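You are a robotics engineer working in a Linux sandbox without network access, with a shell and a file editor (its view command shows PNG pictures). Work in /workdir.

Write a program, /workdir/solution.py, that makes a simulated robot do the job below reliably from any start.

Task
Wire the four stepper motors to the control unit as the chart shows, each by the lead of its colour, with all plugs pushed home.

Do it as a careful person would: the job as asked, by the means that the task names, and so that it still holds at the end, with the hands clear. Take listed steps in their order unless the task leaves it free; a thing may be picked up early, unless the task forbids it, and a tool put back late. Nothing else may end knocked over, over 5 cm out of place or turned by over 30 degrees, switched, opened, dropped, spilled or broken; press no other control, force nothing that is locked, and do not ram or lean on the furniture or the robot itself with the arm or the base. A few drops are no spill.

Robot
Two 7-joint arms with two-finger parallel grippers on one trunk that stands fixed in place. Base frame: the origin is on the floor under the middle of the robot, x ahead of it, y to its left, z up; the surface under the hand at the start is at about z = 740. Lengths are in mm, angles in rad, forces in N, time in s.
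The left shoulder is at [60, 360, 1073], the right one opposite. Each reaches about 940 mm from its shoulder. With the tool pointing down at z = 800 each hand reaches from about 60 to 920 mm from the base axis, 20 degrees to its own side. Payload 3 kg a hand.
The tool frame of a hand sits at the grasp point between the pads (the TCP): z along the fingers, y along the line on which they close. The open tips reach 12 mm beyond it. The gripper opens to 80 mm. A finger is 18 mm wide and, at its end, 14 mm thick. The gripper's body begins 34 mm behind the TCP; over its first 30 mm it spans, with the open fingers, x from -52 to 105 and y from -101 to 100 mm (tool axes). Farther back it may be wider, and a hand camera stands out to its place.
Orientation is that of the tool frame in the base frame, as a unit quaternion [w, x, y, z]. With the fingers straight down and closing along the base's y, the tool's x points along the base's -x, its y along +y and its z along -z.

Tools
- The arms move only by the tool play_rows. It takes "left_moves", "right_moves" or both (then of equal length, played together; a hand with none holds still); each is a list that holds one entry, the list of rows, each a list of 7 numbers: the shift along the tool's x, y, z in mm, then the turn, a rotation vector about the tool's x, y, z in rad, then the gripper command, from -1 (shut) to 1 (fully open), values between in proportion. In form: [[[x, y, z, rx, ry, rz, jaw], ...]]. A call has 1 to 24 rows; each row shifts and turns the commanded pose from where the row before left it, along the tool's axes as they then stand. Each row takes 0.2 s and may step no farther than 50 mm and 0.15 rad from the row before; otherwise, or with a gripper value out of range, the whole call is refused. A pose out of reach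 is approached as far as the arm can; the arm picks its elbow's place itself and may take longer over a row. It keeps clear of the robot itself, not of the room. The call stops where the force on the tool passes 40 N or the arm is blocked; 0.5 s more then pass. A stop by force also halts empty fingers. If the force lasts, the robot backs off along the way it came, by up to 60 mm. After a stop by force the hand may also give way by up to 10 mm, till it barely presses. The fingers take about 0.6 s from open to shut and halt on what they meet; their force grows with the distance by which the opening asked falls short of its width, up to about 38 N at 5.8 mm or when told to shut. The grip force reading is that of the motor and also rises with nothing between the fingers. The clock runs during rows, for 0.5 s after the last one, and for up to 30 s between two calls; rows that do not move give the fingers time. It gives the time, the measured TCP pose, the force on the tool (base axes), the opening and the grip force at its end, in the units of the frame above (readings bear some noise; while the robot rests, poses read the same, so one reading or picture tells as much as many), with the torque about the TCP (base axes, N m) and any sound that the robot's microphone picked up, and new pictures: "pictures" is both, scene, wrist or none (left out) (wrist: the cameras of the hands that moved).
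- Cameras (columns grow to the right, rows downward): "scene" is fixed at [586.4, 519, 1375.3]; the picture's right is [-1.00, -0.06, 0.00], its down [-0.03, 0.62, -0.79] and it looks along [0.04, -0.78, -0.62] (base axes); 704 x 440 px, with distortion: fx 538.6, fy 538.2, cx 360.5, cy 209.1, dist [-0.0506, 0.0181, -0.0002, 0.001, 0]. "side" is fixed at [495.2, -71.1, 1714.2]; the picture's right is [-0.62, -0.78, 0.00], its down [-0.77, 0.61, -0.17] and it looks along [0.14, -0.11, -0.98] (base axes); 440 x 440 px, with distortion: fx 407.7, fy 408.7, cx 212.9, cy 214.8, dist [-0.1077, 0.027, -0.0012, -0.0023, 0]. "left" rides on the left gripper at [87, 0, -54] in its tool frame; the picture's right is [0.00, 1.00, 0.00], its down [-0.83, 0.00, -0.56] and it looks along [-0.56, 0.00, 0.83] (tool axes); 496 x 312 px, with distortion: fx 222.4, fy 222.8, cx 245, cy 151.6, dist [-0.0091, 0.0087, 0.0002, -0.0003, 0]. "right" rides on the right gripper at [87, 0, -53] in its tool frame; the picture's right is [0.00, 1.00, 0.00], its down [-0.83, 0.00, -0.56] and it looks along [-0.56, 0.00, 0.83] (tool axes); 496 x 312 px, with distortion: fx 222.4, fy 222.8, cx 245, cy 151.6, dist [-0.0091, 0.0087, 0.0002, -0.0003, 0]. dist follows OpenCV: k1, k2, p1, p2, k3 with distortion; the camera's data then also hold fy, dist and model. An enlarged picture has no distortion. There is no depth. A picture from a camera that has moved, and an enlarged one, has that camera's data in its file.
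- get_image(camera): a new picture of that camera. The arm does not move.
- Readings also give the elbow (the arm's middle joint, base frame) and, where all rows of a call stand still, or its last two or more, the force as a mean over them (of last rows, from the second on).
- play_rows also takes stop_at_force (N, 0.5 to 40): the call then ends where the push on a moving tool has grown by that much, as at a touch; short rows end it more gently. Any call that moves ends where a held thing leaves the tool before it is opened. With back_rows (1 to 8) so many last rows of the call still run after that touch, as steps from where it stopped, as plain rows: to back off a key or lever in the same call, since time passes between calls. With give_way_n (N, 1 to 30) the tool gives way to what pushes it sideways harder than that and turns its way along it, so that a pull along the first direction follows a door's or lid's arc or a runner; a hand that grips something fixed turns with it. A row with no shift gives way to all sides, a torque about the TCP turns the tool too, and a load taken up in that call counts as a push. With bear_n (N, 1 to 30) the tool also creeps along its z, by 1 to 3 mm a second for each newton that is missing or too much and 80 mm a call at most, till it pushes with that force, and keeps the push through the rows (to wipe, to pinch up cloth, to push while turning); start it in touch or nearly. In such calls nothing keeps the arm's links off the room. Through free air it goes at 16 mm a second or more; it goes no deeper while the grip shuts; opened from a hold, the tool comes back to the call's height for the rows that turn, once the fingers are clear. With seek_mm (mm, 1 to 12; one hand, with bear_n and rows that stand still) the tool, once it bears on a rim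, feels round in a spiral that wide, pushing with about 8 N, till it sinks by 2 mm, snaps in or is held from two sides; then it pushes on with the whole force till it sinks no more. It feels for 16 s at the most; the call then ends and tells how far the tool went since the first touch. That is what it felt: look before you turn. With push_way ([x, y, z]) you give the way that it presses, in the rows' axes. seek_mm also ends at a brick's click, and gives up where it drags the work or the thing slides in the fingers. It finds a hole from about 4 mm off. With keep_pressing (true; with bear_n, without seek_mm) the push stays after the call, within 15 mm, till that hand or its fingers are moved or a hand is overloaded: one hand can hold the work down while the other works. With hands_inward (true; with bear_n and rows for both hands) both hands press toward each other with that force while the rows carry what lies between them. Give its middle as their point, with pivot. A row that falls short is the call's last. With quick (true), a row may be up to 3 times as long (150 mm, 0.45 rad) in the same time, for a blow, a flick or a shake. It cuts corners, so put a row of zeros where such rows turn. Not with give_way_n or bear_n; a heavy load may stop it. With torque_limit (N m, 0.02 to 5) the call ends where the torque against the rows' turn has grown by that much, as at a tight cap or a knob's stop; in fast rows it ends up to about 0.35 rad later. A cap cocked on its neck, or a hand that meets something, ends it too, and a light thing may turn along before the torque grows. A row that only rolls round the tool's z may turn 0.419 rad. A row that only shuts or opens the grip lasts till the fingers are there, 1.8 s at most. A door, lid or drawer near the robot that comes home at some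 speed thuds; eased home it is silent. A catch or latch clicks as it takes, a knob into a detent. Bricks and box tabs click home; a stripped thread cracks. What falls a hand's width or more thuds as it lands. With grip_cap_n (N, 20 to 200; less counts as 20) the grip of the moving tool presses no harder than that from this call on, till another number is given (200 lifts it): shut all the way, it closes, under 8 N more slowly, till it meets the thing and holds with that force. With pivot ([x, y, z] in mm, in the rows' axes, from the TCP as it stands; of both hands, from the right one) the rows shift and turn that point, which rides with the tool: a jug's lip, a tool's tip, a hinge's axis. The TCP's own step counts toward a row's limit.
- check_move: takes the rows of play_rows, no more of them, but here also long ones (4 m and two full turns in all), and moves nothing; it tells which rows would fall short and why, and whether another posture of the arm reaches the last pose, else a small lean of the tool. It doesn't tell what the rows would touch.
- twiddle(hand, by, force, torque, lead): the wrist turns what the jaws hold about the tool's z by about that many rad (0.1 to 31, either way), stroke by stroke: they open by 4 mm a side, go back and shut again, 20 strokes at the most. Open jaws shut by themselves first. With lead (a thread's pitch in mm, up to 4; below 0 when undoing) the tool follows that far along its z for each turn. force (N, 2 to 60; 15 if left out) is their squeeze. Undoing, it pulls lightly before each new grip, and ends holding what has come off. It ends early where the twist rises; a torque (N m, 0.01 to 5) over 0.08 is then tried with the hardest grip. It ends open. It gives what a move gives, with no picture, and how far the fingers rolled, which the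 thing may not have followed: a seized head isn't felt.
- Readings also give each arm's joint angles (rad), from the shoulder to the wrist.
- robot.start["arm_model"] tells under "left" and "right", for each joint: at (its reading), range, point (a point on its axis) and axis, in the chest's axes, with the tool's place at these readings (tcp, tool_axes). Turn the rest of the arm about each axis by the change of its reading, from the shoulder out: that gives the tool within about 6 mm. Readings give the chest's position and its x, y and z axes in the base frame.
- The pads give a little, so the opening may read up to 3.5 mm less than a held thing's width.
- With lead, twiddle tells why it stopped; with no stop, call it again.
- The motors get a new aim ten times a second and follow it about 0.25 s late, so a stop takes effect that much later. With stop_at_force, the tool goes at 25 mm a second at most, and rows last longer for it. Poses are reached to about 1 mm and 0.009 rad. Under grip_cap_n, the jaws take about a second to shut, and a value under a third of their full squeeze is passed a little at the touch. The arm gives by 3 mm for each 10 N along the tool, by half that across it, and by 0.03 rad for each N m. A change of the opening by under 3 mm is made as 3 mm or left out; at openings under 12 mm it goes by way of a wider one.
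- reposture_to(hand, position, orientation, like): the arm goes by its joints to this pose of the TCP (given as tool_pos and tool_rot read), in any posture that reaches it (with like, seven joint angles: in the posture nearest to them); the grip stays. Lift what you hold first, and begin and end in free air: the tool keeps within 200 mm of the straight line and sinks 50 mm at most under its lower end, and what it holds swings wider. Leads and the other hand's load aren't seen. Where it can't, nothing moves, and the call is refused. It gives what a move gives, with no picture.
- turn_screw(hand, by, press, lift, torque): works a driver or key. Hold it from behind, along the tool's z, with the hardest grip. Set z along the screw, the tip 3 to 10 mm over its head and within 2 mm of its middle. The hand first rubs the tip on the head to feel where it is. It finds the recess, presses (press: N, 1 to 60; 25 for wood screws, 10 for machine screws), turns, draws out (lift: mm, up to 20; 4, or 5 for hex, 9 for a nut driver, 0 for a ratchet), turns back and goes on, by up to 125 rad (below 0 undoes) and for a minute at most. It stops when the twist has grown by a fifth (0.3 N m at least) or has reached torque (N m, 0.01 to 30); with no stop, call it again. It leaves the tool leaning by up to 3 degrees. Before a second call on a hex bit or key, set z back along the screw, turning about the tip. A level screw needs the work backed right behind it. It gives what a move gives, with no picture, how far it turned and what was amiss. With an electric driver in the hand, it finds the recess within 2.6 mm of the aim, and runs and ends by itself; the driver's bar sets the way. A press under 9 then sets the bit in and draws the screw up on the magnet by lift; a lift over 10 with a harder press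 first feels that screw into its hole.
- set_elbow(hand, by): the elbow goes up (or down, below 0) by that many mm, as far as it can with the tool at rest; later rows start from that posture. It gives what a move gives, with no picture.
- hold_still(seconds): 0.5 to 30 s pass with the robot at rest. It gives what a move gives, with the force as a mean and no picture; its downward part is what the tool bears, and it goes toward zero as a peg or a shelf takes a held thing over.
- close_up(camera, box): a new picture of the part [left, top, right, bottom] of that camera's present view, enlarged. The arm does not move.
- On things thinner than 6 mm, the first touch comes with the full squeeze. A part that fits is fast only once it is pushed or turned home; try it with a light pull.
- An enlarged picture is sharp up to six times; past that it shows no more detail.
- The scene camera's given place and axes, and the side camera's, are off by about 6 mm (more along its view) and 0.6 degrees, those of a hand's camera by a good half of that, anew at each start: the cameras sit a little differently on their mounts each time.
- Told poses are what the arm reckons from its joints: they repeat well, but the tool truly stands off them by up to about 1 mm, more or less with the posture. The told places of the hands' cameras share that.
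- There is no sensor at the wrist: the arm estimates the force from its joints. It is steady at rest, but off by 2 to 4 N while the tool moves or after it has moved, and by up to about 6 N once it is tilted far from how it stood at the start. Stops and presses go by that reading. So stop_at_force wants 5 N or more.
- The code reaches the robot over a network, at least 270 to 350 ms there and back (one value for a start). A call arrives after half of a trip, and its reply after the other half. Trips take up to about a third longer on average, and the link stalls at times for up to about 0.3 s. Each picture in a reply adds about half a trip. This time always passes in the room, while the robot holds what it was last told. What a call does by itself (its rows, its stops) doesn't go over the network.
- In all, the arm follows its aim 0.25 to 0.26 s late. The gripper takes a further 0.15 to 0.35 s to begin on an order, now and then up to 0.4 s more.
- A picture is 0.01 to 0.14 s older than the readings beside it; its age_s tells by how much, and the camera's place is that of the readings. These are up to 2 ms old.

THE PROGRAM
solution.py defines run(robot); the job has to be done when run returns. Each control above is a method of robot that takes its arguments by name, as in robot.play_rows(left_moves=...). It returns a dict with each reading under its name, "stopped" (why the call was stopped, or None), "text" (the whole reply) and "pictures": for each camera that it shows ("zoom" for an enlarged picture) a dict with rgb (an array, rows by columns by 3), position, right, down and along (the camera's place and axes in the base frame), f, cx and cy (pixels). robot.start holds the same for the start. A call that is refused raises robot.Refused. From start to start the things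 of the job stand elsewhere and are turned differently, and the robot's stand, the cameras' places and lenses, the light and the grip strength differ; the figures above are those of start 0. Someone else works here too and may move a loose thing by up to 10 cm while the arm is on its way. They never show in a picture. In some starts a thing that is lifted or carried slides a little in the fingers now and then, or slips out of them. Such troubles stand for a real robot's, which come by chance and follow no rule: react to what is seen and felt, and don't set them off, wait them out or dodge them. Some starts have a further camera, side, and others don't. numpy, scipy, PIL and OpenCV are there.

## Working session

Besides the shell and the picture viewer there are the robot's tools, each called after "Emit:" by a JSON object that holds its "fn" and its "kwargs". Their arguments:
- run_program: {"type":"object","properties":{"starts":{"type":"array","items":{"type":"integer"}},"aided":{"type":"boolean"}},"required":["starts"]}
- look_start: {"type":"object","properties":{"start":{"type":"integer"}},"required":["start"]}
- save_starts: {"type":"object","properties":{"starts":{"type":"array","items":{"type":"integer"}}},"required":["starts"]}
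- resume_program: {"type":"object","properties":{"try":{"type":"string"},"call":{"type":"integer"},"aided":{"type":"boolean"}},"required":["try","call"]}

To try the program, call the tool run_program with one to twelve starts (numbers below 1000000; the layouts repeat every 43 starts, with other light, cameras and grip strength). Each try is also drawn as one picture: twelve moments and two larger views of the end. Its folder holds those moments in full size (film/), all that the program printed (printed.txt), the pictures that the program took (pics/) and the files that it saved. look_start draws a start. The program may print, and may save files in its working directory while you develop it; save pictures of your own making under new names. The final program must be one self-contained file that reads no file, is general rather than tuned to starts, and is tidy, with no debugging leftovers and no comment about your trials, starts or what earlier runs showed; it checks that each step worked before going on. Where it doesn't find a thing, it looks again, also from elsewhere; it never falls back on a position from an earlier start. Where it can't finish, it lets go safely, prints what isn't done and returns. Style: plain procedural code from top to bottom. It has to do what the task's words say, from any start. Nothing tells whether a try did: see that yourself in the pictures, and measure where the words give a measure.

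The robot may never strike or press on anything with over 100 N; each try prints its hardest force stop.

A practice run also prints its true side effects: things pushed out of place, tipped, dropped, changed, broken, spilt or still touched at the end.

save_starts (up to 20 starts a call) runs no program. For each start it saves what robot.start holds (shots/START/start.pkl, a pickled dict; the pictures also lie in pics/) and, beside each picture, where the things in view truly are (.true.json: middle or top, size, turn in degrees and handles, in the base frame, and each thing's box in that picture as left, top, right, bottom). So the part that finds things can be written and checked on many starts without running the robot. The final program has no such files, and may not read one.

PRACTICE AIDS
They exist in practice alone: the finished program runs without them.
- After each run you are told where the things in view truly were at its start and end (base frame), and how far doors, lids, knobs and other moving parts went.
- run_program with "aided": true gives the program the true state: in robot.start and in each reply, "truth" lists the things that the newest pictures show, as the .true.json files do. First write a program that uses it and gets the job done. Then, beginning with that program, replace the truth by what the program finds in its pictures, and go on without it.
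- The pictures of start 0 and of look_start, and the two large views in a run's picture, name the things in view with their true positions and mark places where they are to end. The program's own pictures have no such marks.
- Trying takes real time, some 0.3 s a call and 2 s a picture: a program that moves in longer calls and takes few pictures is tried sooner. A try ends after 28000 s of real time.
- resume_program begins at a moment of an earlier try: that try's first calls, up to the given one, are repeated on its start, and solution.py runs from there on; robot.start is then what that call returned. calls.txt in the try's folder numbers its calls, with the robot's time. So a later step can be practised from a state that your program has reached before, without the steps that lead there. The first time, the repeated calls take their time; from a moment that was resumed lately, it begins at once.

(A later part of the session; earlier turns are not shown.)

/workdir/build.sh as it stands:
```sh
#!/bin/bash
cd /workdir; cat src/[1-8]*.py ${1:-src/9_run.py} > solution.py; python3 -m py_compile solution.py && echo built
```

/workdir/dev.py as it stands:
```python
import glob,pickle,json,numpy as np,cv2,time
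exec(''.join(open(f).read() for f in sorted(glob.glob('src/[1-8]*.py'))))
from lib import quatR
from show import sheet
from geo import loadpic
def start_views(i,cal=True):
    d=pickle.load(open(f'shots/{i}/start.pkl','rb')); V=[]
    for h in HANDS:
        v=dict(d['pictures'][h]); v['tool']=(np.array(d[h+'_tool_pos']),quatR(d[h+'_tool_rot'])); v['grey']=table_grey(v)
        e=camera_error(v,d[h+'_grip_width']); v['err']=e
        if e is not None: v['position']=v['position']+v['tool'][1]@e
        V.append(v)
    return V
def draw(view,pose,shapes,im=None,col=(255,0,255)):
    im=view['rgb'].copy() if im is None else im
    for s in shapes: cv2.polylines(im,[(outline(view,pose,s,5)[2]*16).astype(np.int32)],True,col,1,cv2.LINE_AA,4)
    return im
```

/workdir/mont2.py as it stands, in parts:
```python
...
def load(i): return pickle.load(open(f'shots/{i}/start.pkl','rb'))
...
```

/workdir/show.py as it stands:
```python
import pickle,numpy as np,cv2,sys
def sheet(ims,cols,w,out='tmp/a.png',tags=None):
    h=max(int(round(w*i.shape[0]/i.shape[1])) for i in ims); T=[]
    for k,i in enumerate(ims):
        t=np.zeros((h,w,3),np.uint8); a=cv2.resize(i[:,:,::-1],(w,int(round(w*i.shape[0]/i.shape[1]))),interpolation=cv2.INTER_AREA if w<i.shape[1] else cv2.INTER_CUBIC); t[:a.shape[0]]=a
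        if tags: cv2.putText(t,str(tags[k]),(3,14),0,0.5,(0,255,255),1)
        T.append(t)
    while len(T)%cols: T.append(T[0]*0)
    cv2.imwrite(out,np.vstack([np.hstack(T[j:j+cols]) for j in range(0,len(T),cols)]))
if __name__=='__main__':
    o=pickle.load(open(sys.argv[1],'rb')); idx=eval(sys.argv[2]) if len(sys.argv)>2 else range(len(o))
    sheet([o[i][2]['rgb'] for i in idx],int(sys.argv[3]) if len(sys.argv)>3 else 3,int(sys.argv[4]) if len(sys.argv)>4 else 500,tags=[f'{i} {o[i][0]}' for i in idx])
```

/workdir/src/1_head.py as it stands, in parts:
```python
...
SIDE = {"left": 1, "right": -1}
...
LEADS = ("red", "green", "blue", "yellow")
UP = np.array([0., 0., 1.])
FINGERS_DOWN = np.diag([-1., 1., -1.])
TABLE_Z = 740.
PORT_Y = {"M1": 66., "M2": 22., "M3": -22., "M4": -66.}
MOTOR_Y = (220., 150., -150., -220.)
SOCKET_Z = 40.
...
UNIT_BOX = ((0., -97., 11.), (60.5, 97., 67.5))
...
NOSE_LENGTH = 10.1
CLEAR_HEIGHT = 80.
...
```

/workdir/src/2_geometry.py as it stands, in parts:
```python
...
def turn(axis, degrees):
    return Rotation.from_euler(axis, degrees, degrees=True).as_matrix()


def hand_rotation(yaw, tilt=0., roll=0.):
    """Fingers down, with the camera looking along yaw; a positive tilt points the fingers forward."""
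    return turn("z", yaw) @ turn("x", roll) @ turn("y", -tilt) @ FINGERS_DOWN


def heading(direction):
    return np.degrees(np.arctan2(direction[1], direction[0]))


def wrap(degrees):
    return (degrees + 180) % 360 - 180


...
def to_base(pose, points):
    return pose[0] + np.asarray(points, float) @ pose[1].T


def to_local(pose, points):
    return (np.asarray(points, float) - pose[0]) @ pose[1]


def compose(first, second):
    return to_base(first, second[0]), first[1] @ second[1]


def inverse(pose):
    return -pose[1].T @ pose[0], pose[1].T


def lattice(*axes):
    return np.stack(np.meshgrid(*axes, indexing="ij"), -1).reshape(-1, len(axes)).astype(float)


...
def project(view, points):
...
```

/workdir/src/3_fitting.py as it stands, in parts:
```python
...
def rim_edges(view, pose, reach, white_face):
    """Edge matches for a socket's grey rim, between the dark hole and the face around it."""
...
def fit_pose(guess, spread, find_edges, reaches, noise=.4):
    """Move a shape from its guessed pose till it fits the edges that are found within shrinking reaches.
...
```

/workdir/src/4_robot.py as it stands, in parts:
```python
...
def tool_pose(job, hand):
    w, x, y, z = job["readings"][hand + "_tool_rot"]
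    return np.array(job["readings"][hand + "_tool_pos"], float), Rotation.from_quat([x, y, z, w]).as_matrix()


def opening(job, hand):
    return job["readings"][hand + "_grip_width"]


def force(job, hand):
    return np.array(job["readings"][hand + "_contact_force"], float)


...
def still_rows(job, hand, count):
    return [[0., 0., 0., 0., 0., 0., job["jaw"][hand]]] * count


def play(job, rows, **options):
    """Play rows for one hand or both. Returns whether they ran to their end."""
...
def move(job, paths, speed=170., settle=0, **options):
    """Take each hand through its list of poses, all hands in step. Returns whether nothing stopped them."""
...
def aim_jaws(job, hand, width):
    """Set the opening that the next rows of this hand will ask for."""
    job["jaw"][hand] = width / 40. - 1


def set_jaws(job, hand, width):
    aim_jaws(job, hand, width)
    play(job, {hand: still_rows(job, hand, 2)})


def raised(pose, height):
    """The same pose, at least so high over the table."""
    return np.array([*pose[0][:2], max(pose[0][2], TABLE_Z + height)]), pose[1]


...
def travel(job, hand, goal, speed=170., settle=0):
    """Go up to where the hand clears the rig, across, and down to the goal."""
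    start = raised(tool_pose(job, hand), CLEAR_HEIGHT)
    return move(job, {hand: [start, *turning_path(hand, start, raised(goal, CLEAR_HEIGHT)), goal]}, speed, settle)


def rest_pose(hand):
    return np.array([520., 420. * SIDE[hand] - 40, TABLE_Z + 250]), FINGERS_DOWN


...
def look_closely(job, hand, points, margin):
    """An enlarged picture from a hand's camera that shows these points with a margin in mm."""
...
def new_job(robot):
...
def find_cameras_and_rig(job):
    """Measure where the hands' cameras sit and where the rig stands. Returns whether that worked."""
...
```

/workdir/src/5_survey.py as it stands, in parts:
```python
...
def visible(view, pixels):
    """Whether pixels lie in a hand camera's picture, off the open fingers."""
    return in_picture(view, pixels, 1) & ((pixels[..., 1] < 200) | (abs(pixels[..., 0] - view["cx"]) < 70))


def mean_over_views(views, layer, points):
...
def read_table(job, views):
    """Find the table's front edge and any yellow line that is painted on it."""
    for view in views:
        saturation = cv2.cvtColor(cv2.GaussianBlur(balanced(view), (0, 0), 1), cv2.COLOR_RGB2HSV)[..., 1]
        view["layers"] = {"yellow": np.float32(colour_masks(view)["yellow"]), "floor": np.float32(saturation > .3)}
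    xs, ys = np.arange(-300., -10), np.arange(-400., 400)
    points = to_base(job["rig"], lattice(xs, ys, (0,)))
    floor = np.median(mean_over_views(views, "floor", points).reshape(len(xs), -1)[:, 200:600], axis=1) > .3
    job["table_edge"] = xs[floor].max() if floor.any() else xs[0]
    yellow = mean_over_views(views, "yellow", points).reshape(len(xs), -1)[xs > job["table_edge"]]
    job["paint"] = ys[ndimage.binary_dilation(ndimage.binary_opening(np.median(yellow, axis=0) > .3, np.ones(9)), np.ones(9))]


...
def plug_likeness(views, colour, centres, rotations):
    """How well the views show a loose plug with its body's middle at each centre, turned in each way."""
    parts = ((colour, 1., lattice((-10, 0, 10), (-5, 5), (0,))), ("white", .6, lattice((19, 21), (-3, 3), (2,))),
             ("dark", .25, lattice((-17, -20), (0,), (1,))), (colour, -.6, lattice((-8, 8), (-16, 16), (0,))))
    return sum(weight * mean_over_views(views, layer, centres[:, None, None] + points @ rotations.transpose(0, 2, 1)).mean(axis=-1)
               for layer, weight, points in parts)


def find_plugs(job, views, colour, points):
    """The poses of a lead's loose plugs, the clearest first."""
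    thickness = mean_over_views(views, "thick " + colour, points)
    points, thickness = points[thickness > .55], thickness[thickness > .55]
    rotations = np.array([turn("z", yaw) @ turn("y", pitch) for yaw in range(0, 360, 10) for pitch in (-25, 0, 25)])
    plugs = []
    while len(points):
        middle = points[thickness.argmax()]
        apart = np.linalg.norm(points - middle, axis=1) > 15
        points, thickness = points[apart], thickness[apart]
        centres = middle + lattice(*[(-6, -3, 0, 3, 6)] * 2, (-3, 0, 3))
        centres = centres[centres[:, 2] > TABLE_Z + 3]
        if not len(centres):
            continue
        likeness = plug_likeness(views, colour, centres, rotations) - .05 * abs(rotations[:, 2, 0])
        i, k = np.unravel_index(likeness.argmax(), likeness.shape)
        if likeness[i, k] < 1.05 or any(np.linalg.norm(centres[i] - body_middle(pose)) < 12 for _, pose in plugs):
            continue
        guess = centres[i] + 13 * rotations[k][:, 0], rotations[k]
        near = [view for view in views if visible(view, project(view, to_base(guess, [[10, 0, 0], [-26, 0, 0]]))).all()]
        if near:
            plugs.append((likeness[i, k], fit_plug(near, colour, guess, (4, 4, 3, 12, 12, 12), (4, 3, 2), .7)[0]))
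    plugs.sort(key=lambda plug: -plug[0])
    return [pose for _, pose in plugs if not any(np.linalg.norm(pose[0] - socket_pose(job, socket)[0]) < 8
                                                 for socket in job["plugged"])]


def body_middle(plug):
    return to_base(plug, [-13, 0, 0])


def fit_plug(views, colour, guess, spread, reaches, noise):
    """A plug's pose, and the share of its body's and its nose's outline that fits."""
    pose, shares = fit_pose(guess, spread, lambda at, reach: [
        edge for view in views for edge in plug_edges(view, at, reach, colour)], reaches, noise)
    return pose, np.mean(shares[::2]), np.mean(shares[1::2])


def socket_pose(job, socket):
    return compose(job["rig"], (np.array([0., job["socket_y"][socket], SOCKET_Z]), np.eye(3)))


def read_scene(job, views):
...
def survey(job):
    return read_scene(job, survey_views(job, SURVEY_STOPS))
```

Emit:
{"fn": "run_program", "kwargs": {"starts": [0,14,18,28]}}

```text
start 0: the program ran to its end; ended at 13 s after 12 calls; force stops 0; side effects: none; picture: runs/006_start0/film.png
truly, at the start (base frame, mm): red lead middle [635.0, 92.0, 742.0]; red plug middle [627.0, -25.0, 746.0], turned -173.0 degrees; red plug middle [672.0, -20.0, 746.0], turned -173.0 degrees; green lead middle [736.0, -291.0, 742.0]; green plug middle [694.0, -180.0, 746.0], turned 10.0 degrees; green plug middle [740.0, -173.0, 746.0], turned 9.0 degrees; blue lead middle [746.0, 46.0, 742.0]; blue plug middle [709.0, -65.0, 746.0], turned 173.0 degrees; blue plug middle [754.0, -71.0, 746.0], turned 173.0 degrees; yellow lead middle [662.0, -206.0, 742.0]; yellow plug middle [625.0, -96.0, 746.0], turned 13.0 degrees; yellow plug middle [670.0, -86.0, 746.0], turned 13.0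 degrees; levelling nut middle [641.0, 198.0, 747.0], turned 0.0 degrees; levelling nut middle [641.0, 273.0, 747.0], turned 0.0 degrees; levelling nut middle [713.0, 210.0, 747.0], turned 0.0 degrees; levelling nut middle [713.0, 285.0, 747.0], turned 0.0 degrees
truly, at the end (base frame, mm): red lead middle [635.0, 92.0, 742.0]; red plug middle [627.0, -25.0, 746.0], turned -173.0 degrees; red plug middle [672.0, -20.0, 746.0], turned -173.0 degrees; green lead middle [736.0, -291.0, 742.0]; green plug middle [694.0, -180.0, 746.0], turned 10.0 degrees; green plug middle [740.0, -173.0, 746.0], turned 9.0 degrees; blue lead middle [746.0, 46.0, 742.0]; blue plug middle [709.0, -65.0, 746.0], turned 173.0 degrees; blue plug middle [754.0, -71.0, 746.0], turned 173.0 degrees; yellow lead middle [662.0, -206.0, 742.0]; yellow plug middle [625.0, -96.0, 746.0], turned 13.0 degrees; yellow plug middle [670.0, -86.0, 746.0], turned 13.0 degrees; levelling nut middle [713.0, 210.0, 747.0], turned 0.0 degrees; levelling nut middle [641.0, 198.0, 747.0], turned 0.0 degrees; linear bearing middle [789.0, 215.0, 751.0], turned -90.0 degrees; linear bearing middle [831.0, 215.0, 751.0], turned -90.0 degrees
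True {'left': array([ 2.19446969, -0.03192534, -1.15736607]), 'right': array([-4.86919247,  1.8755065 , -1.83163931])} [ 782.45534254 -129.62808238  739.95416091]
6.888326644897461 [ 783.21953099 -129.51052087  740.36351992] -148.0 [266. 287.] 14175
red [671.1 -19.5 746.5] [-82.   1.   2.]
green [ 693.4 -179.9  746.1] [101.  -1.  -3.]
green [ 738.7 -172.3  746. ] [101.  -1.  -0.]
green [ 737.7 -172.9  747.7] [96.  5.  1.]
green [ 691.  -179.8  754.1] [ 92.  19. -19.]
blue [707.2 -64.9 747. ] [-97.   0.   0.]
blue [752.8 -70.6 746.7] [-98.  -1.   0.]
blue [750.7 -68.9 750.5] [-92.   7.   1.]
blue [706.6 -64.4 748.3] [-95.   4.   2.]
blue [635.  193.7 757.3] [111. -30.   6.]
yellow [668.7 -85.5 746.9] [103.  -2.  -1.]
yellow [667.9 -86.1 749.4] [100.   4.  -2.]

start 14: the program ran to its end; ended at 14 s after 12 calls; force stops 0; side effects: none; picture: runs/006_start14/film.png
truly, at the start (base frame, mm): red lead middle [670.0, 254.0, 742.0]; red plug middle [671.0, 136.0, 746.0], turned -168.0 degrees; red plug middle [716.0, 145.0, 746.0], turned -168.0 degrees; green lead middle [721.0, -238.0, 742.0]; green plug middle [717.0, -137.0, 746.0], turned -19.0 degrees; green plug middle [743.0, -112.0, 746.0], turned 0.0 degrees; blue lead middle [729.0, 140.0, 744.0]; blue plug middle [677.0, 36.0, 746.0], turned 164.0 degrees; blue plug middle [721.0, 24.0, 746.0], turned 164.0 degrees; yellow lead middle [671.0, -205.0, 744.0]; yellow plug middle [603.0, -107.0, 746.0], turned 24.0 degrees; yellow plug middle [646.0, -92.0, 746.0], turned 26.0 degrees; levelling nut middle [641.0, 298.0, 747.0], turned 0.0 degrees; levelling nut middle [641.0, 373.0, 747.0], turned 0.0 degrees; levelling nut middle [713.0, 310.0, 747.0], turned 0.0 degrees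; levelling nut middle [713.0, 385.0, 747.0], turned 0.0 degrees
truly, at the end (base frame, mm): red lead middle [670.0, 254.0, 742.0]; red plug middle [671.0, 136.0, 746.0], turned -168.0 degrees; red plug middle [716.0, 145.0, 746.0], turned -168.0 degrees; green lead middle [721.0, -238.0, 742.0]; green plug middle [717.0, -137.0, 746.0], turned -19.0 degrees; green plug middle [743.0, -112.0, 746.0], turned 0.0 degrees; blue lead middle [729.0, 140.0, 744.0]; blue plug middle [677.0, 36.0, 746.0], turned 164.0 degrees; blue plug middle [721.0, 24.0, 746.0], turned 164.0 degrees; yellow lead middle [671.0, -205.0, 744.0]; yellow plug middle [603.0, -107.0, 746.0], turned 24.0 degrees; yellow plug middle [646.0, -92.0, 746.0], turned 26.0 degrees; levelling nut middle [713.0, 310.0, 747.0], turned 0.0 degrees; levelling nut middle [641.0, 298.0, 747.0], turned 0.0 degrees; linear bearing middle [789.0, 315.0, 751.0], turned -90.0 degrees; linear bearing middle [831.0, 315.0, 751.0], turned -90.0 degrees
True {'left': array([-4.68398263,  2.36441566,  0.23419401]), 'right': array([-0.18965712, -1.09799747,  0.93460295])} [784.3253925  -31.8692243  739.76781878]
8.235092401504517 [784.61837926 -31.90768555 740.20180986] -300.0 [268. 290.] 19449
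red [668.4 135.  747.1] [-78.  -4.  -2.]
red [713.4 144.7 746.3] [-79.  -4.  -1.]
red [712.1 144.9 748.8] [-75.   5.   1.]
red [667.5 135.5 750.7] [-76.   8.   0.]
green [ 742.6 -113.6  746.1] [90. -0.  1.]
green [ 716.9 -138.5  745.9] [71. -1. -0.]
green [ 741.9 -113.9  747.7] [87.  6. -0.]
green [ 716.3 -138.6  747.5] [69.  3. -1.]
blue [676.   34.6 745.6] [-105.   -1.   -4.]
blue [720.7  22.3 745.3] [-106.   -1.    1.]
blue [719.6  22.9 747. ] [-102.    3.    2.]
blue [674.2  36.2 749.9] [-102.    5.    1.]
yellow [ 603.3 -108.3  745.9] [114.   1.  -1.]
yellow [646.1 -94.2 746.8] [116.   1.  -1.]
yellow [ 603.2 -109.3  750.4] [114.   9.  -2.]
yellow [646.2 -94.5 747.7] [115.   4.  -1.]

start 18: the program ran to its end; ended at 14 s after 12 calls; force stops 0; side effects: none; picture: runs/006_start18/film.png
truly, at the start (base frame, mm): red lead middle [666.0, 147.0, 742.0]; red plug middle [609.0, 44.0, 746.0], turned 162.0 degrees; red plug middle [653.0, 30.0, 746.0], turned 162.0 degrees; green lead middle [720.0, -247.0, 743.0]; green plug middle [686.0, -134.0, 746.0], turned 5.0 degrees; green plug middle [732.0, -129.0, 747.0], turned 6.0 degrees; blue lead middle [765.0, 182.0, 763.0]; blue plug middle [703.0, 92.0, 747.0], turned 154.0 degrees; blue plug middle [744.0, 72.0, 746.0], turned 154.0 degrees; yellow lead middle [734.0, -150.0, 742.0]; yellow plug middle [702.0, -36.0, 746.0], turned 4.0 degrees; yellow plug middle [748.0, -33.0, 746.0], turned 4.0 degrees; levelling nut middle [641.0, 298.0, 747.0], turned 0.0 degrees; levelling nut middle [713.0, 310.0, 747.0], turned 0.0 degrees; levelling nut middle [641.0, 373.0, 747.0], turned 0.0 degrees
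truly, at the end (base frame, mm): red lead middle [666.0, 147.0, 742.0]; red plug middle [609.0, 44.0, 746.0], turned 162.0 degrees; red plug middle [653.0, 30.0, 746.0], turned 162.0 degrees; green lead middle [720.0, -247.0, 743.0]; green plug middle [686.0, -134.0, 746.0], turned 5.0 degrees; green plug middle [732.0, -129.0, 747.0], turned 6.0 degrees; blue lead middle [765.0, 182.0, 763.0]; blue plug middle [703.0, 92.0, 747.0], turned 154.0 degrees; blue plug middle [744.0, 72.0, 746.0], turned 154.0 degrees; yellow lead middle [734.0, -150.0, 742.0]; yellow plug middle [702.0, -36.0, 746.0], turned 4.0 degrees; yellow plug middle [748.0, -33.0, 746.0], turned 4.0 degrees; levelling nut middle [713.0, 310.0, 747.0], turned 0.0 degrees; levelling nut middle [641.0, 298.0, 747.0], turned 0.0 degrees; linear bearing middle [789.0, 315.0, 751.0], turned -90.0 degrees; linear bearing middle [831.0, 315.0, 751.0], turned -90.0 degrees
True {'left': array([-1.16519813, -1.23128432, -2.5812827 ]), 'right': array([ 5.34872832, -0.56526624,  5.04472553])} [783.01675405 -34.21816974 740.44279665]
1.1826987266540527 [783.53677856 -32.35998955 740.70672711] -23.0 [266. 282.] 787
blue [785.2 161.4 784.6] [80. -2.  3.]

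start 28: the program ran to its end; ended at 14 s after 12 calls; force stops 0; side effects: none; picture: runs/006_start28/film.png
truly, at the start (base frame, mm): red lead middle [568.0, 101.0, 742.0]; red plug middle [590.0, -15.0, 746.0], turned -158.0 degrees; red plug middle [633.0, 3.0, 746.0], turned -158.0 degrees; green lead middle [686.0, -168.0, 744.0]; green plug middle [692.0, -53.0, 746.0], turned -13.0 degrees; green plug middle [734.0, -58.0, 746.0], turned -15.0 degrees; blue lead middle [732.0, 143.0, 742.0]; blue plug middle [695.0, 31.0, 746.0], turned 173.0 degrees; blue plug middle [740.0, 25.0, 746.0], turned 173.0 degrees; yellow lead middle [616.0, -214.0, 743.0]; yellow plug middle [576.0, -101.0, 746.0], turned 10.0 degrees; yellow plug middle [616.0, -99.0, 747.0], turned 10.0 degrees; levelling nut middle [641.0, 298.0, 747.0], turned 0.0 degrees; levelling nut middle [713.0, 310.0, 747.0], turned 0.0 degrees; levelling nut middle [641.0, 373.0, 747.0], turned 0.0 degrees; linear bearing middle [789.0, 315.0, 751.0], turned -90.0 degrees
truly, at the end (base frame, mm): red lead middle [568.0, 101.0, 742.0]; red plug middle [590.0, -15.0, 746.0], turned -158.0 degrees; red plug middle [633.0, 3.0, 746.0], turned -158.0 degrees; green lead middle [686.0, -168.0, 744.0]; green plug middle [692.0, -53.0, 746.0], turned -13.0 degrees; green plug middle [734.0, -58.0, 746.0], turned -15.0 degrees; blue lead middle [732.0, 143.0, 742.0]; blue plug middle [695.0, 31.0, 746.0], turned 173.0 degrees; blue plug middle [740.0, 25.0, 746.0], turned 173.0 degrees; yellow lead middle [616.0, -214.0, 743.0]; yellow plug middle [576.0, -101.0, 746.0], turned 10.0 degrees; yellow plug middle [616.0, -99.0, 747.0], turned 10.0 degrees; levelling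 nut middle [713.0, 310.0, 747.0], turned 0.0 degrees; levelling nut middle [641.0, 298.0, 747.0], turned 0.0 degrees; linear bearing middle [789.0, 315.0, 751.0], turned -90.0 degrees; linear bearing middle [831.0, 315.0, 751.0], turned -90.0 degrees
True {'left': array([ 0.55685638,  1.71747088, -4.74691186]), 'right': array([-2.29437649,  1.73970738, -3.61756801])} [784.8134     -31.80333979 740.77501627]
2.3561410903930664 [783.6055816  -31.4497472  741.52107129] -77.0 [266. 288.] 4331
green [732.7 -59.6 748.6] [76.  1. -4.]
blue [739.   24.  747.9] [-98. -10.   0.]
```

```bash
ls /workdir/runs
```

```text
003_start0
004_start0
005_start0
006_start0
006_start14
006_start18
006_start28
```

```bash
cd /workdir
python3 -c "
from dev import *
ims=[]
for s in(18,28):
    job,V=pickle.load(open(f'runs/006_start{s}/survey.pkl','rb')); ims+=[v['rgb'] for v in V]; print([v['grey'] for v in V])
sheet(ims,3,496)"
```

```text
[array([96., 90., 79.]), array([89., 88., 79.]), array([98., 92., 81.]), array([82., 81., 72.]), array([99., 93., 82.]), array([82., 81., 73.])]
[array([101., 102.,  97.]), array([85., 87., 84.]), array([87., 88., 83.]), array([83., 85., 82.]), array([107., 109., 103.]), array([87., 88., 86.])]
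```

View /workdir/tmp/a.png

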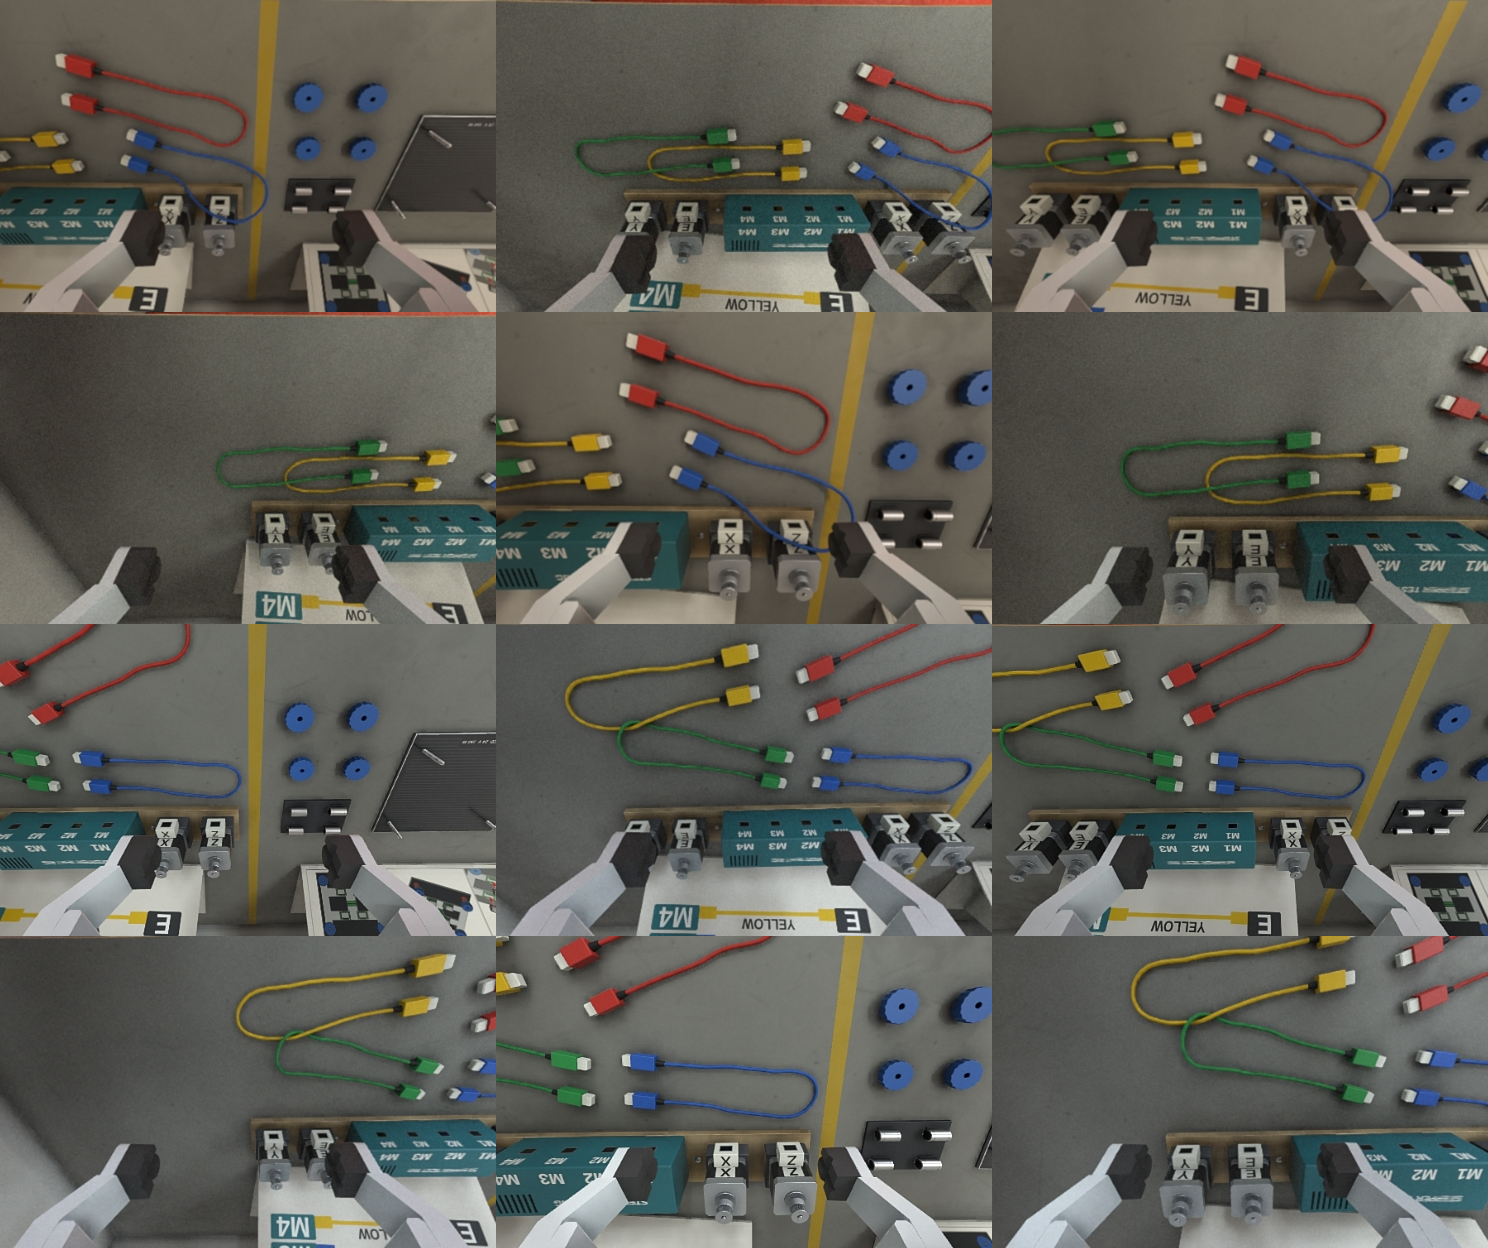

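```bash
cd /workdir; python3 - <<'E'
s=open('src/5_survey.py').read()
s=s.replace('''    floor = np.median(mean_over_views(views, "floor", points).reshape(len(xs), -1)[:, 200:600], axis=1) > .3
''','''    floor = np.percentile(mean_over_views(views, "floor", points).reshape(len(xs), -1)[:, 150:600], 15, axis=1) > .3
    floor &= xs < -100
''').replace("np.arange(-300., -10)","np.arange(-265., -10)")
a=s.index('def find_plugs'); b=s.index('def body_middle')
s=s[:a]+'''def find_plugs(job, views, colour, points):
    """The poses of a lead's loose plugs, the clearest first."""
    thickness = mean_over_views(views, "thick " + colour, points)
    points, thickness = points[thickness > .55], thickness[thickness > .55]
    rotations = np.array([turn("z", yaw) @ turn("y", pitch) for yaw in range(0, 360, 12) for pitch in (-25, 0, 25)])
    taken = [body_middle(socket_pose(job, socket)) for socket in job["plugged"]]
    plugs = []
    while len(points):
        middle = points[thickness.argmax()]
        apart = np.linalg.norm((points - middle) * [1, 1, .6], axis=1) > 14
        points, thickness = points[apart], thickness[apart]
        centres = middle + lattice(*[(-4, 0, 4)] * 2, (-4, 0, 4))
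        centres[:, 2] = np.maximum(centres[:, 2], TABLE_Z + 6.5)
        likeness = plug_likeness(views, colour, centres, rotations) - .05 * abs(rotations[:, 2, 0])
        i, k = np.unravel_index(likeness.argmax(), likeness.shape)
        guess = centres[i] + 13 * rotations[k][:, 0], rotations[k]
        near = [view for view in views if visible(view, project(view, to_base(guess, [[10, 0, 0], [-26, 0, 0]]))).all()]
        if likeness[i, k] < 1. or not near or any(np.linalg.norm(centres[i] - other) < 8 for other in taken):
            continue
        pose, body_share, nose_share = fit_plug(near, colour, guess, (4, 4, 4, 12, 12, 12), (5, 4, 3, 2), .7)
        quality = plug_likeness(views, colour, body_middle(pose)[None], pose[1][None])[0, 0] + body_share + nose_share / 2
        print('   cand',colour,body_middle(pose).round(),likeness[i,k].round(2),quality.round(2),body_share.round(2),nose_share.round(2))
        if quality > 2. and body_share > .55:
            plugs.append((quality, pose))
    found = []
    for _, pose in sorted(plugs, key=lambda plug: -plug[0]):
        if all(np.linalg.norm(body_middle(pose) - other) > 12 for other in taken):
            taken.append(body_middle(pose))
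            found.append(pose)
    return found


'''+s[b:]
open('src/5_survey.py','w').write(s)
E
sed -i 's/^SURVEY_STOPS = .*/SURVEY_STOPS = ((-170, 90, 200, -6), (-170, -90, 200, -6), (-75, 0, 175, -18))/' src/1_head.py
cat > t2.py <<'E'
from dev import *
import sys
def topview(job,sc):
    im=np.full((290*2,790*2,3),90,np.uint8); P=to_local(job['rig'],sc['points'])
    px=lambda p:(int((365-p[1])*2),int((15-p[0])*2))
    for p,c in sorted(zip(P.tolist(),sc['colours']),key=lambda a:a[0][2]):
        col=np.array(dict(red=(1,0,0),green=(0,1,0),blue=(.2,.3,1),yellow=(1,1,0))[c])*min(255,130+3*p[2]); cv2.circle(im,px(p),2,col.tolist(),-1)
    for c in LEADS:
        for p in sc['plugs'][c]: cv2.polylines(im,[np.array([px(q) for q in to_local(job['rig'],to_base(p,[[10,0,0],[0,8,0],[-26,8,0],[-26,-8,0],[0,-8,0]]))])],True,(255,255,255),1)
    cv2.line(im,px([0,250]),px([0,-250]),(0,0,0),2); cv2.line(im,px([job['table_edge'],400]),px([job['table_edge'],-400]),(0,0,0),2)
    return im
if __name__=='__main__':
  ims=[]
  for f in sys.argv[1:]:
    job,V=pickle.load(open(f,'rb')); t=time.time(); sc=read_scene(job,V); print(f,round(time.time()-t,1),job['table_edge'],len(sc['points']),[len(sc['plugs'][c]) for c in LEADS]); ims.append(topview(job,sc))
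  sheet(ims,2,790)
E
python3 t2.py runs/006_start{0,14,18,28}/survey.pkl | awk '/cand/{if($(NF-2)<2.45)print;next}{print}'
```

```text
   cand blue [640. 201. 747.] 1.04 1.42 0.48 0.0
   cand blue [634. 193. 756.] 1.04 1.72 0.64 0.0
runs/006_start0/survey.pkl 5.7 -265.0 18058 [2, 2, 2, 2]
runs/006_start14/survey.pkl 5.6 -265.0 19556 [2, 2, 2, 2]
   cand blue [746.  75. 746.] 1.0 2.31 0.78 0.57
   cand blue [780. 168. 788.] 1.14 1.62 0.43 0.8
runs/006_start18/survey.pkl 5.6 -240.0 16787 [2, 2, 2, 2]
runs/006_start28/survey.pkl 4.9 -265.0 14762 [2, 2, 2, 2]
```

View /workdir/tmp/a.png

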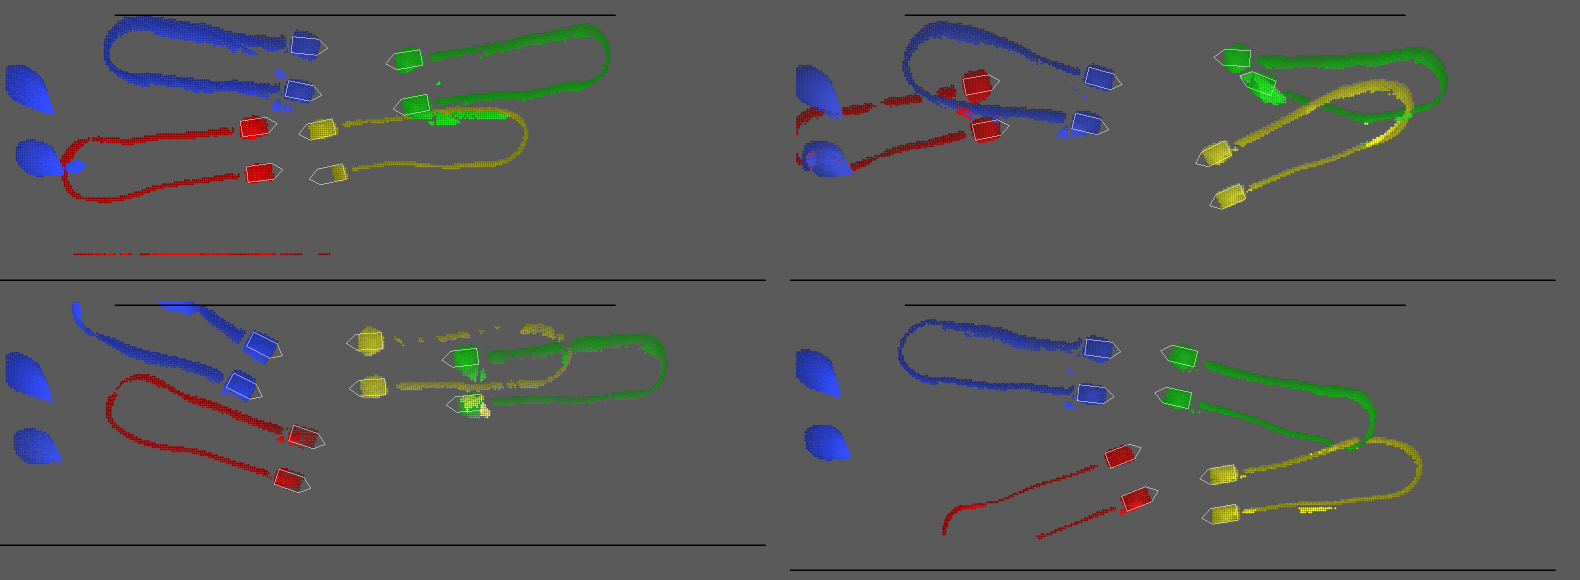

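```bash
cd /workdir
sed -i "/print('   cand'/d" src/5_survey.py
cat > src/6_grasp.py <<'E'
# ---------------------------------------------------------------- choosing a grasp

HAND_BODY = np.vstack([lattice((-19, 0, 19), np.linspace(-97, 97, 21), (-35,)), lattice((-21, 21), (-101, 101), (-44,)),
                       lattice((-30, 30), np.linspace(-95, 95, 11), (-90,)),
                       lattice((-52, -40, -29), (-17, 0, 17), (-46,)),
                       lattice((96,), (-13, 13), (-50,)), lattice((77, 109), (-13, 13), (-64,))])


def finger_points(width):
    half = np.vstack([lattice((-8.5, 8.5), (0, 14), (12,)), lattice((-9.5, 9.5), (0, 14.5), (10, -6)),
                      lattice((-10.5, 10.5), (26,), (-25,))]) + [0, width / 2, 0]
    return np.vstack([half, half * [1, -1, 1]])


def rig_boxes(job):
    """What the hand must stay clear of, as the lower and upper corners of boxes in rig axes."""
    boxes = [((-1, -250, -50), (70, 250, 11)), ((0, -97, -50), UNIT_BOX[1])]
    for y in MOTOR_Y:
        boxes += [((0, y - 13, -50), (16, y + 13, 53)), ((14, y - 22, -50), (58, y + 22, 68)),
                  ((26, y - 9, -50), (46, y + 9, 96))]
    for socket in job["plugged"]:
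        boxes.append(((-34, job["socket_y"][socket] - 8, -50), (0, job["socket_y"][socket] + 8, SOCKET_Z + 6.5)))
    return np.array(boxes, float)


def rig_clearance(job, tool, width):
    points = to_local(job["rig"], to_base(tool, np.vstack([HAND_BODY, finger_points(width)])))[:, None]
    boxes = rig_boxes(job)
    return np.maximum(boxes[:, 0] - points, points - boxes[:, 1]).max(axis=2).min()


def reach_margin(hand, tool):
    """How far the arm is from being stretched out, in mm; below zero also where the wrist can't turn so far."""
    shoulder = np.array([60., 360. * SIDE[hand], 1073.])
    offset = to_base(tool, [0, 0, -207]) - shoulder
    along = offset @ tool[1][:, 2]
    twist = wrap(SIDE[hand] * (heading(tool[1][:, 1]) - 90 - heading(offset)) + 45)
    return min(719 - np.hypot(np.sqrt(offset @ offset - along ** 2) - 88, along), 3 * (158 - abs(twist)))


def upright(plug):
    """Of a plug's two poses that look the same, the one with its z up."""
    return plug if plug[1][2, 2] >= 0 else (plug[0], plug[1] @ turn("x", 180))


def foreign_points(scene, colour, plug):
    """Occupied points round a plug, without the plug itself and the start of its own cable."""
    local = to_local((body_middle(plug), turn("z", heading(plug[1][:, 0]))), scene["points"])
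    own = (scene["colours"] == colour) & (abs(local[:, 1]) < 16) & (local[:, 0] > -40) & (local[:, 0] < 24) & (local[:, 2] < 24)
    return scene["points"][~own & (np.linalg.norm(local[:, :2], axis=1) < 70)]


def finger_crowding(points, tool, width):
    """How much of the ground that the open fingers come down on, and of the gap between them, is occupied."""
    tips = to_base(tool, [0, 0, 7])
    local = to_local((tips, turn("z", heading(tool[1][:, 1]) - 90)), points)
    side = width / 2 + 14.5 + np.clip(local[:, 2] - 13, 0, 11)
    inside = (abs(local[:, 0]) < 11) & (abs(local[:, 1]) < side) & (local[:, 2] > -9)
    return len(np.unique(np.floor(local[inside, :2] / 2), axis=0))


def plug_grasps(job, scene, colour, plug):
    """Ways to grip a plug's body with its nose away from the camera, as (cost, tool pose, opening), best first."""
    points = foreign_points(scene, colour, plug)
    yaw, pitch = heading(plug[1][:, 0]), np.degrees(np.arcsin(plug[1][2, 0]))
    grasps = []
    for tilt, roll, skew in itertools.product((5, 11, 17), (0, -4, 4, -8, 8, -12, 12), (0, -12, 12, -24, 24)):
        width = 23 + abs(skew) * .42
        rotation = hand_rotation(yaw + skew, tilt + np.clip(pitch, -20, 6), roll)
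        place = to_base(plug, [-13.8, 0, 0]) - 7 * rotation[:, 2]
        lift = max(0., TABLE_Z + .3 - to_base((place, rotation), finger_points(width))[:, 2].min())
        tool = place - lift * rotation[:, 2] / -rotation[2, 2], rotation
        clearance = rig_clearance(job, tool, width)
        if clearance > 2 and to_base(tool, HAND_BODY)[:, 2].min() > TABLE_Z + 19:
            cost = (abs(tilt - 11) / 6 + abs(roll) / 3 + abs(skew) / 8 + max(0., 5 - clearance) / 2
                    + finger_crowding(points, tool, width) / 3)
            grasps.append((cost, tool, width))
    return sorted(grasps, key=lambda grasp: grasp[0])


E
cat > src/7_handling.py <<'E'
# ---------------------------------------------------------------- picking and plugging

PLUG_CORNERS = np.vstack([lattice((-26, 0), (-8, 8), (-6.5, 6.5)), [[NOSE_LENGTH, 0, 0]]])


def see_plug(job, hand, colour, plug):
    """A loose plug's exact pose from close by, or None where it isn't there any more."""
    view = look_closely(job, hand, to_base(plug, PLUG_CORNERS), 9)
    fits = [fit_plug([view], colour, (plug[0], plug[1] @ turn("x", roll)), (3, 3, 3, 20, 10, 10), (5, 3, 2, 1, .5), .5)
            for roll in (0, 90)]
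    pose, body_share, nose_share = max(fits, key=lambda fit: 2 * fit[1] + fit[2])
    log('see',colour,[(round(f[1],2),round(f[2],2)) for f in fits],show(job,pose),'was',show(job,plug))
    return upright(pose) if body_share > .45 else None


def see_held_plug(view, colour, held):
    """The pose of the held plug in tool axes, or None where no plug is seen between the fingers."""
    pose, body_share, nose_share = fit_plug([view], colour, compose(view["tool"], held), (4, 1, 3, 4, 8, 4),
                                            (3, 2, 1, .6, .4), .5)
    held = compose(inverse(view["tool"]), pose)
    log('held',held[0].round(1),Rotation.from_matrix(FINGERS_DOWN@held[1]).as_rotvec(degrees=True).round(1),round(body_share,2),round(nose_share,2))
    return held if body_share > .4 else None


def pick(job, scene, hand, colour, plug):
    """Grip a loose plug and lift it. Returns its pose in tool axes, or None."""
    _, tool, width = next(grasp for grasp in plug_grasps(job, scene, colour, plug) if reach_margin(hand, grasp[1]) > 8)
    aim_jaws(job, hand, 44)
    travel(job, hand, raised(tool, CLEAR_HEIGHT - 5), settle=2)
    plug = see_plug(job, hand, colour, plug)
    if plug is None:
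        return None
    grasps = [grasp for grasp in plug_grasps(job, scene, colour, plug) if reach_margin(hand, grasp[1]) > 4]
    if not grasps:
        return None
    cost, tool, width = grasps[0]
    log('grasp',round(cost,1),show(job,(tool[0],tool[1]@FINGERS_DOWN)),width,round(rig_clearance(job,tool,width),1))
    aim_jaws(job, hand, width)
    move(job, {hand: [raised(tool, CLEAR_HEIGHT - 5), (tool[0] + 24 * UP, tool[1])]}, speed=70., settle=1)
    move(job, {hand: [tool]}, speed=25., settle=1, stop_at_force=8)
    log('down',(tool_pose(job,hand)[0]-tool[0]).round(1),force(job,hand),job['readings']['stopped'])
    set_jaws(job, hand, 0)
    log('shut',opening(job,hand),job['readings'][hand+'_grasp_force'],force(job,hand))
    tool = tool_pose(job, hand)
    along = to_local(tool, plug[0]) * [1, 0, 1]
    held = along, FINGERS_DOWN @ turn("y", np.degrees(np.arcsin(plug[1][:, 0] @ tool[1][:, 2])))
    move(job, {hand: [raised(tool, CLEAR_HEIGHT - 5)]}, speed=70., settle=1)
    return see_held_plug(look_closely(job, hand, to_base(compose(tool_pose(job, hand), held), PLUG_CORNERS), 4), colour, held)


def tool_for(target, held, offset):
    """The tool's pose that puts the held plug at an offset from a target pose."""
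    return compose((to_base(target, offset), target[1]), inverse(held))


def see_socket(job, hand, colour, held, socket):
    """The held plug's pose in tool axes and the socket's pose, both from one picture; None for what isn't seen."""
    guess = socket_pose(job, socket)
    points = np.vstack([to_base(compose(tool_pose(job, hand), held), PLUG_CORNERS), to_base(guess, lattice((0,), (-7, 7), (-5, 5)))])
    view = look_closely(job, hand, points, 3)
    pose, (share,) = fit_pose(guess, (1, 3, 3, .2, .2, .2),
                              lambda at, reach: rim_edges(view, at, reach, socket not in PORT_Y), (3.5, 2, 1, .5), .5)
    log('socket',socket,to_local(guess,pose[0]).round(2),round(share,2))
    return see_held_plug(view, colour, held), pose if share > .6 else None


E
cat > src/8_log.py <<'E'
import pickle
def log(*a): print(*a)
def show(job,pose):
    p=compose(inverse(job['rig']),pose); return '(%.1f %.1f %.1f | %.0f %.0f %.0f)'%(*p[0],*Rotation.from_matrix(p[1]).as_euler('ZYX',degrees=True))
def dump(job,name,*more): pickle.dump(({k:v for k,v in job.items() if k not in('robot','readings')},*more),open(name+'.pkl','wb'))
E
cat > dev_ins.py <<'E'
def run(robot):
    job=new_job(robot); job['socket_y']=dict(PORT_Y,**dict(zip('ZXEY',MOTOR_Y)))
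    find_cameras_and_rig(job); sc=survey(job); h='right'
    move(job,{'left':[rest_pose('left')]})
    plug=upright(min(sc['plugs']['yellow'],key=lambda p:p[0][0]))
    held=pick(job,sc,h,'yellow',plug)
    travel(job,h,tool_for(socket_pose(job,'E'),held,[-24,0,-7]),speed=100,settle=3)
    held,sock=see_socket(job,h,'yellow',held,'E')
    def st(tag):
        r=job['readings']; p=compose(inverse(sock),compose(tool_pose(job,h),held)); print(tag,p[0].round(1),Rotation.from_matrix(p[1]).as_rotvec(degrees=True).round(1),force(job,h),r[h+'_wrist_torque'],r['stopped'],[l for l in r['text'].split('\n') if not l.startswith(('left','right','chest','t:'))])
    move(job,{h:[tool_for(sock,held,[-13,0,0])]},speed=30); st('pre')
    for k in range(2): play(job,{h:still_rows(job,h,1)}); st('still')
    for x in np.arange(-12,8,1.5):
        move(job,{h:[tool_for(sock,held,[x,0,0])]},speed=10); st(x)
        if job['readings']['stopped'] or force(job,h)[0]<-32: break
    v=look_closely(job,h,to_base(sock,PLUG_CORNERS),4); see_held_plug(v,'yellow',held)
    for x in (0,-1,-2):
        move(job,{h:[tool_for(sock,held,[x,0,0])]},speed=10); st(x)
    set_jaws(job,h,26); st('open')
    move(job,{h:[raised(tool_pose(job,h),85)]},speed=60,settle=2)
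    v=look_closely(job,h,to_base(sock,PLUG_CORNERS),6); p,a,b=fit_plug([v],'yellow',sock,(4,1,1,3,3,3),(3,2,1,.5),.5); print(to_local(sock,p[0]),a,b)
    sc=survey(job); print([show(job,p) for p in sc['plugs']['yellow']])
E
./build.sh dev_ins.py
```

```text
built
```

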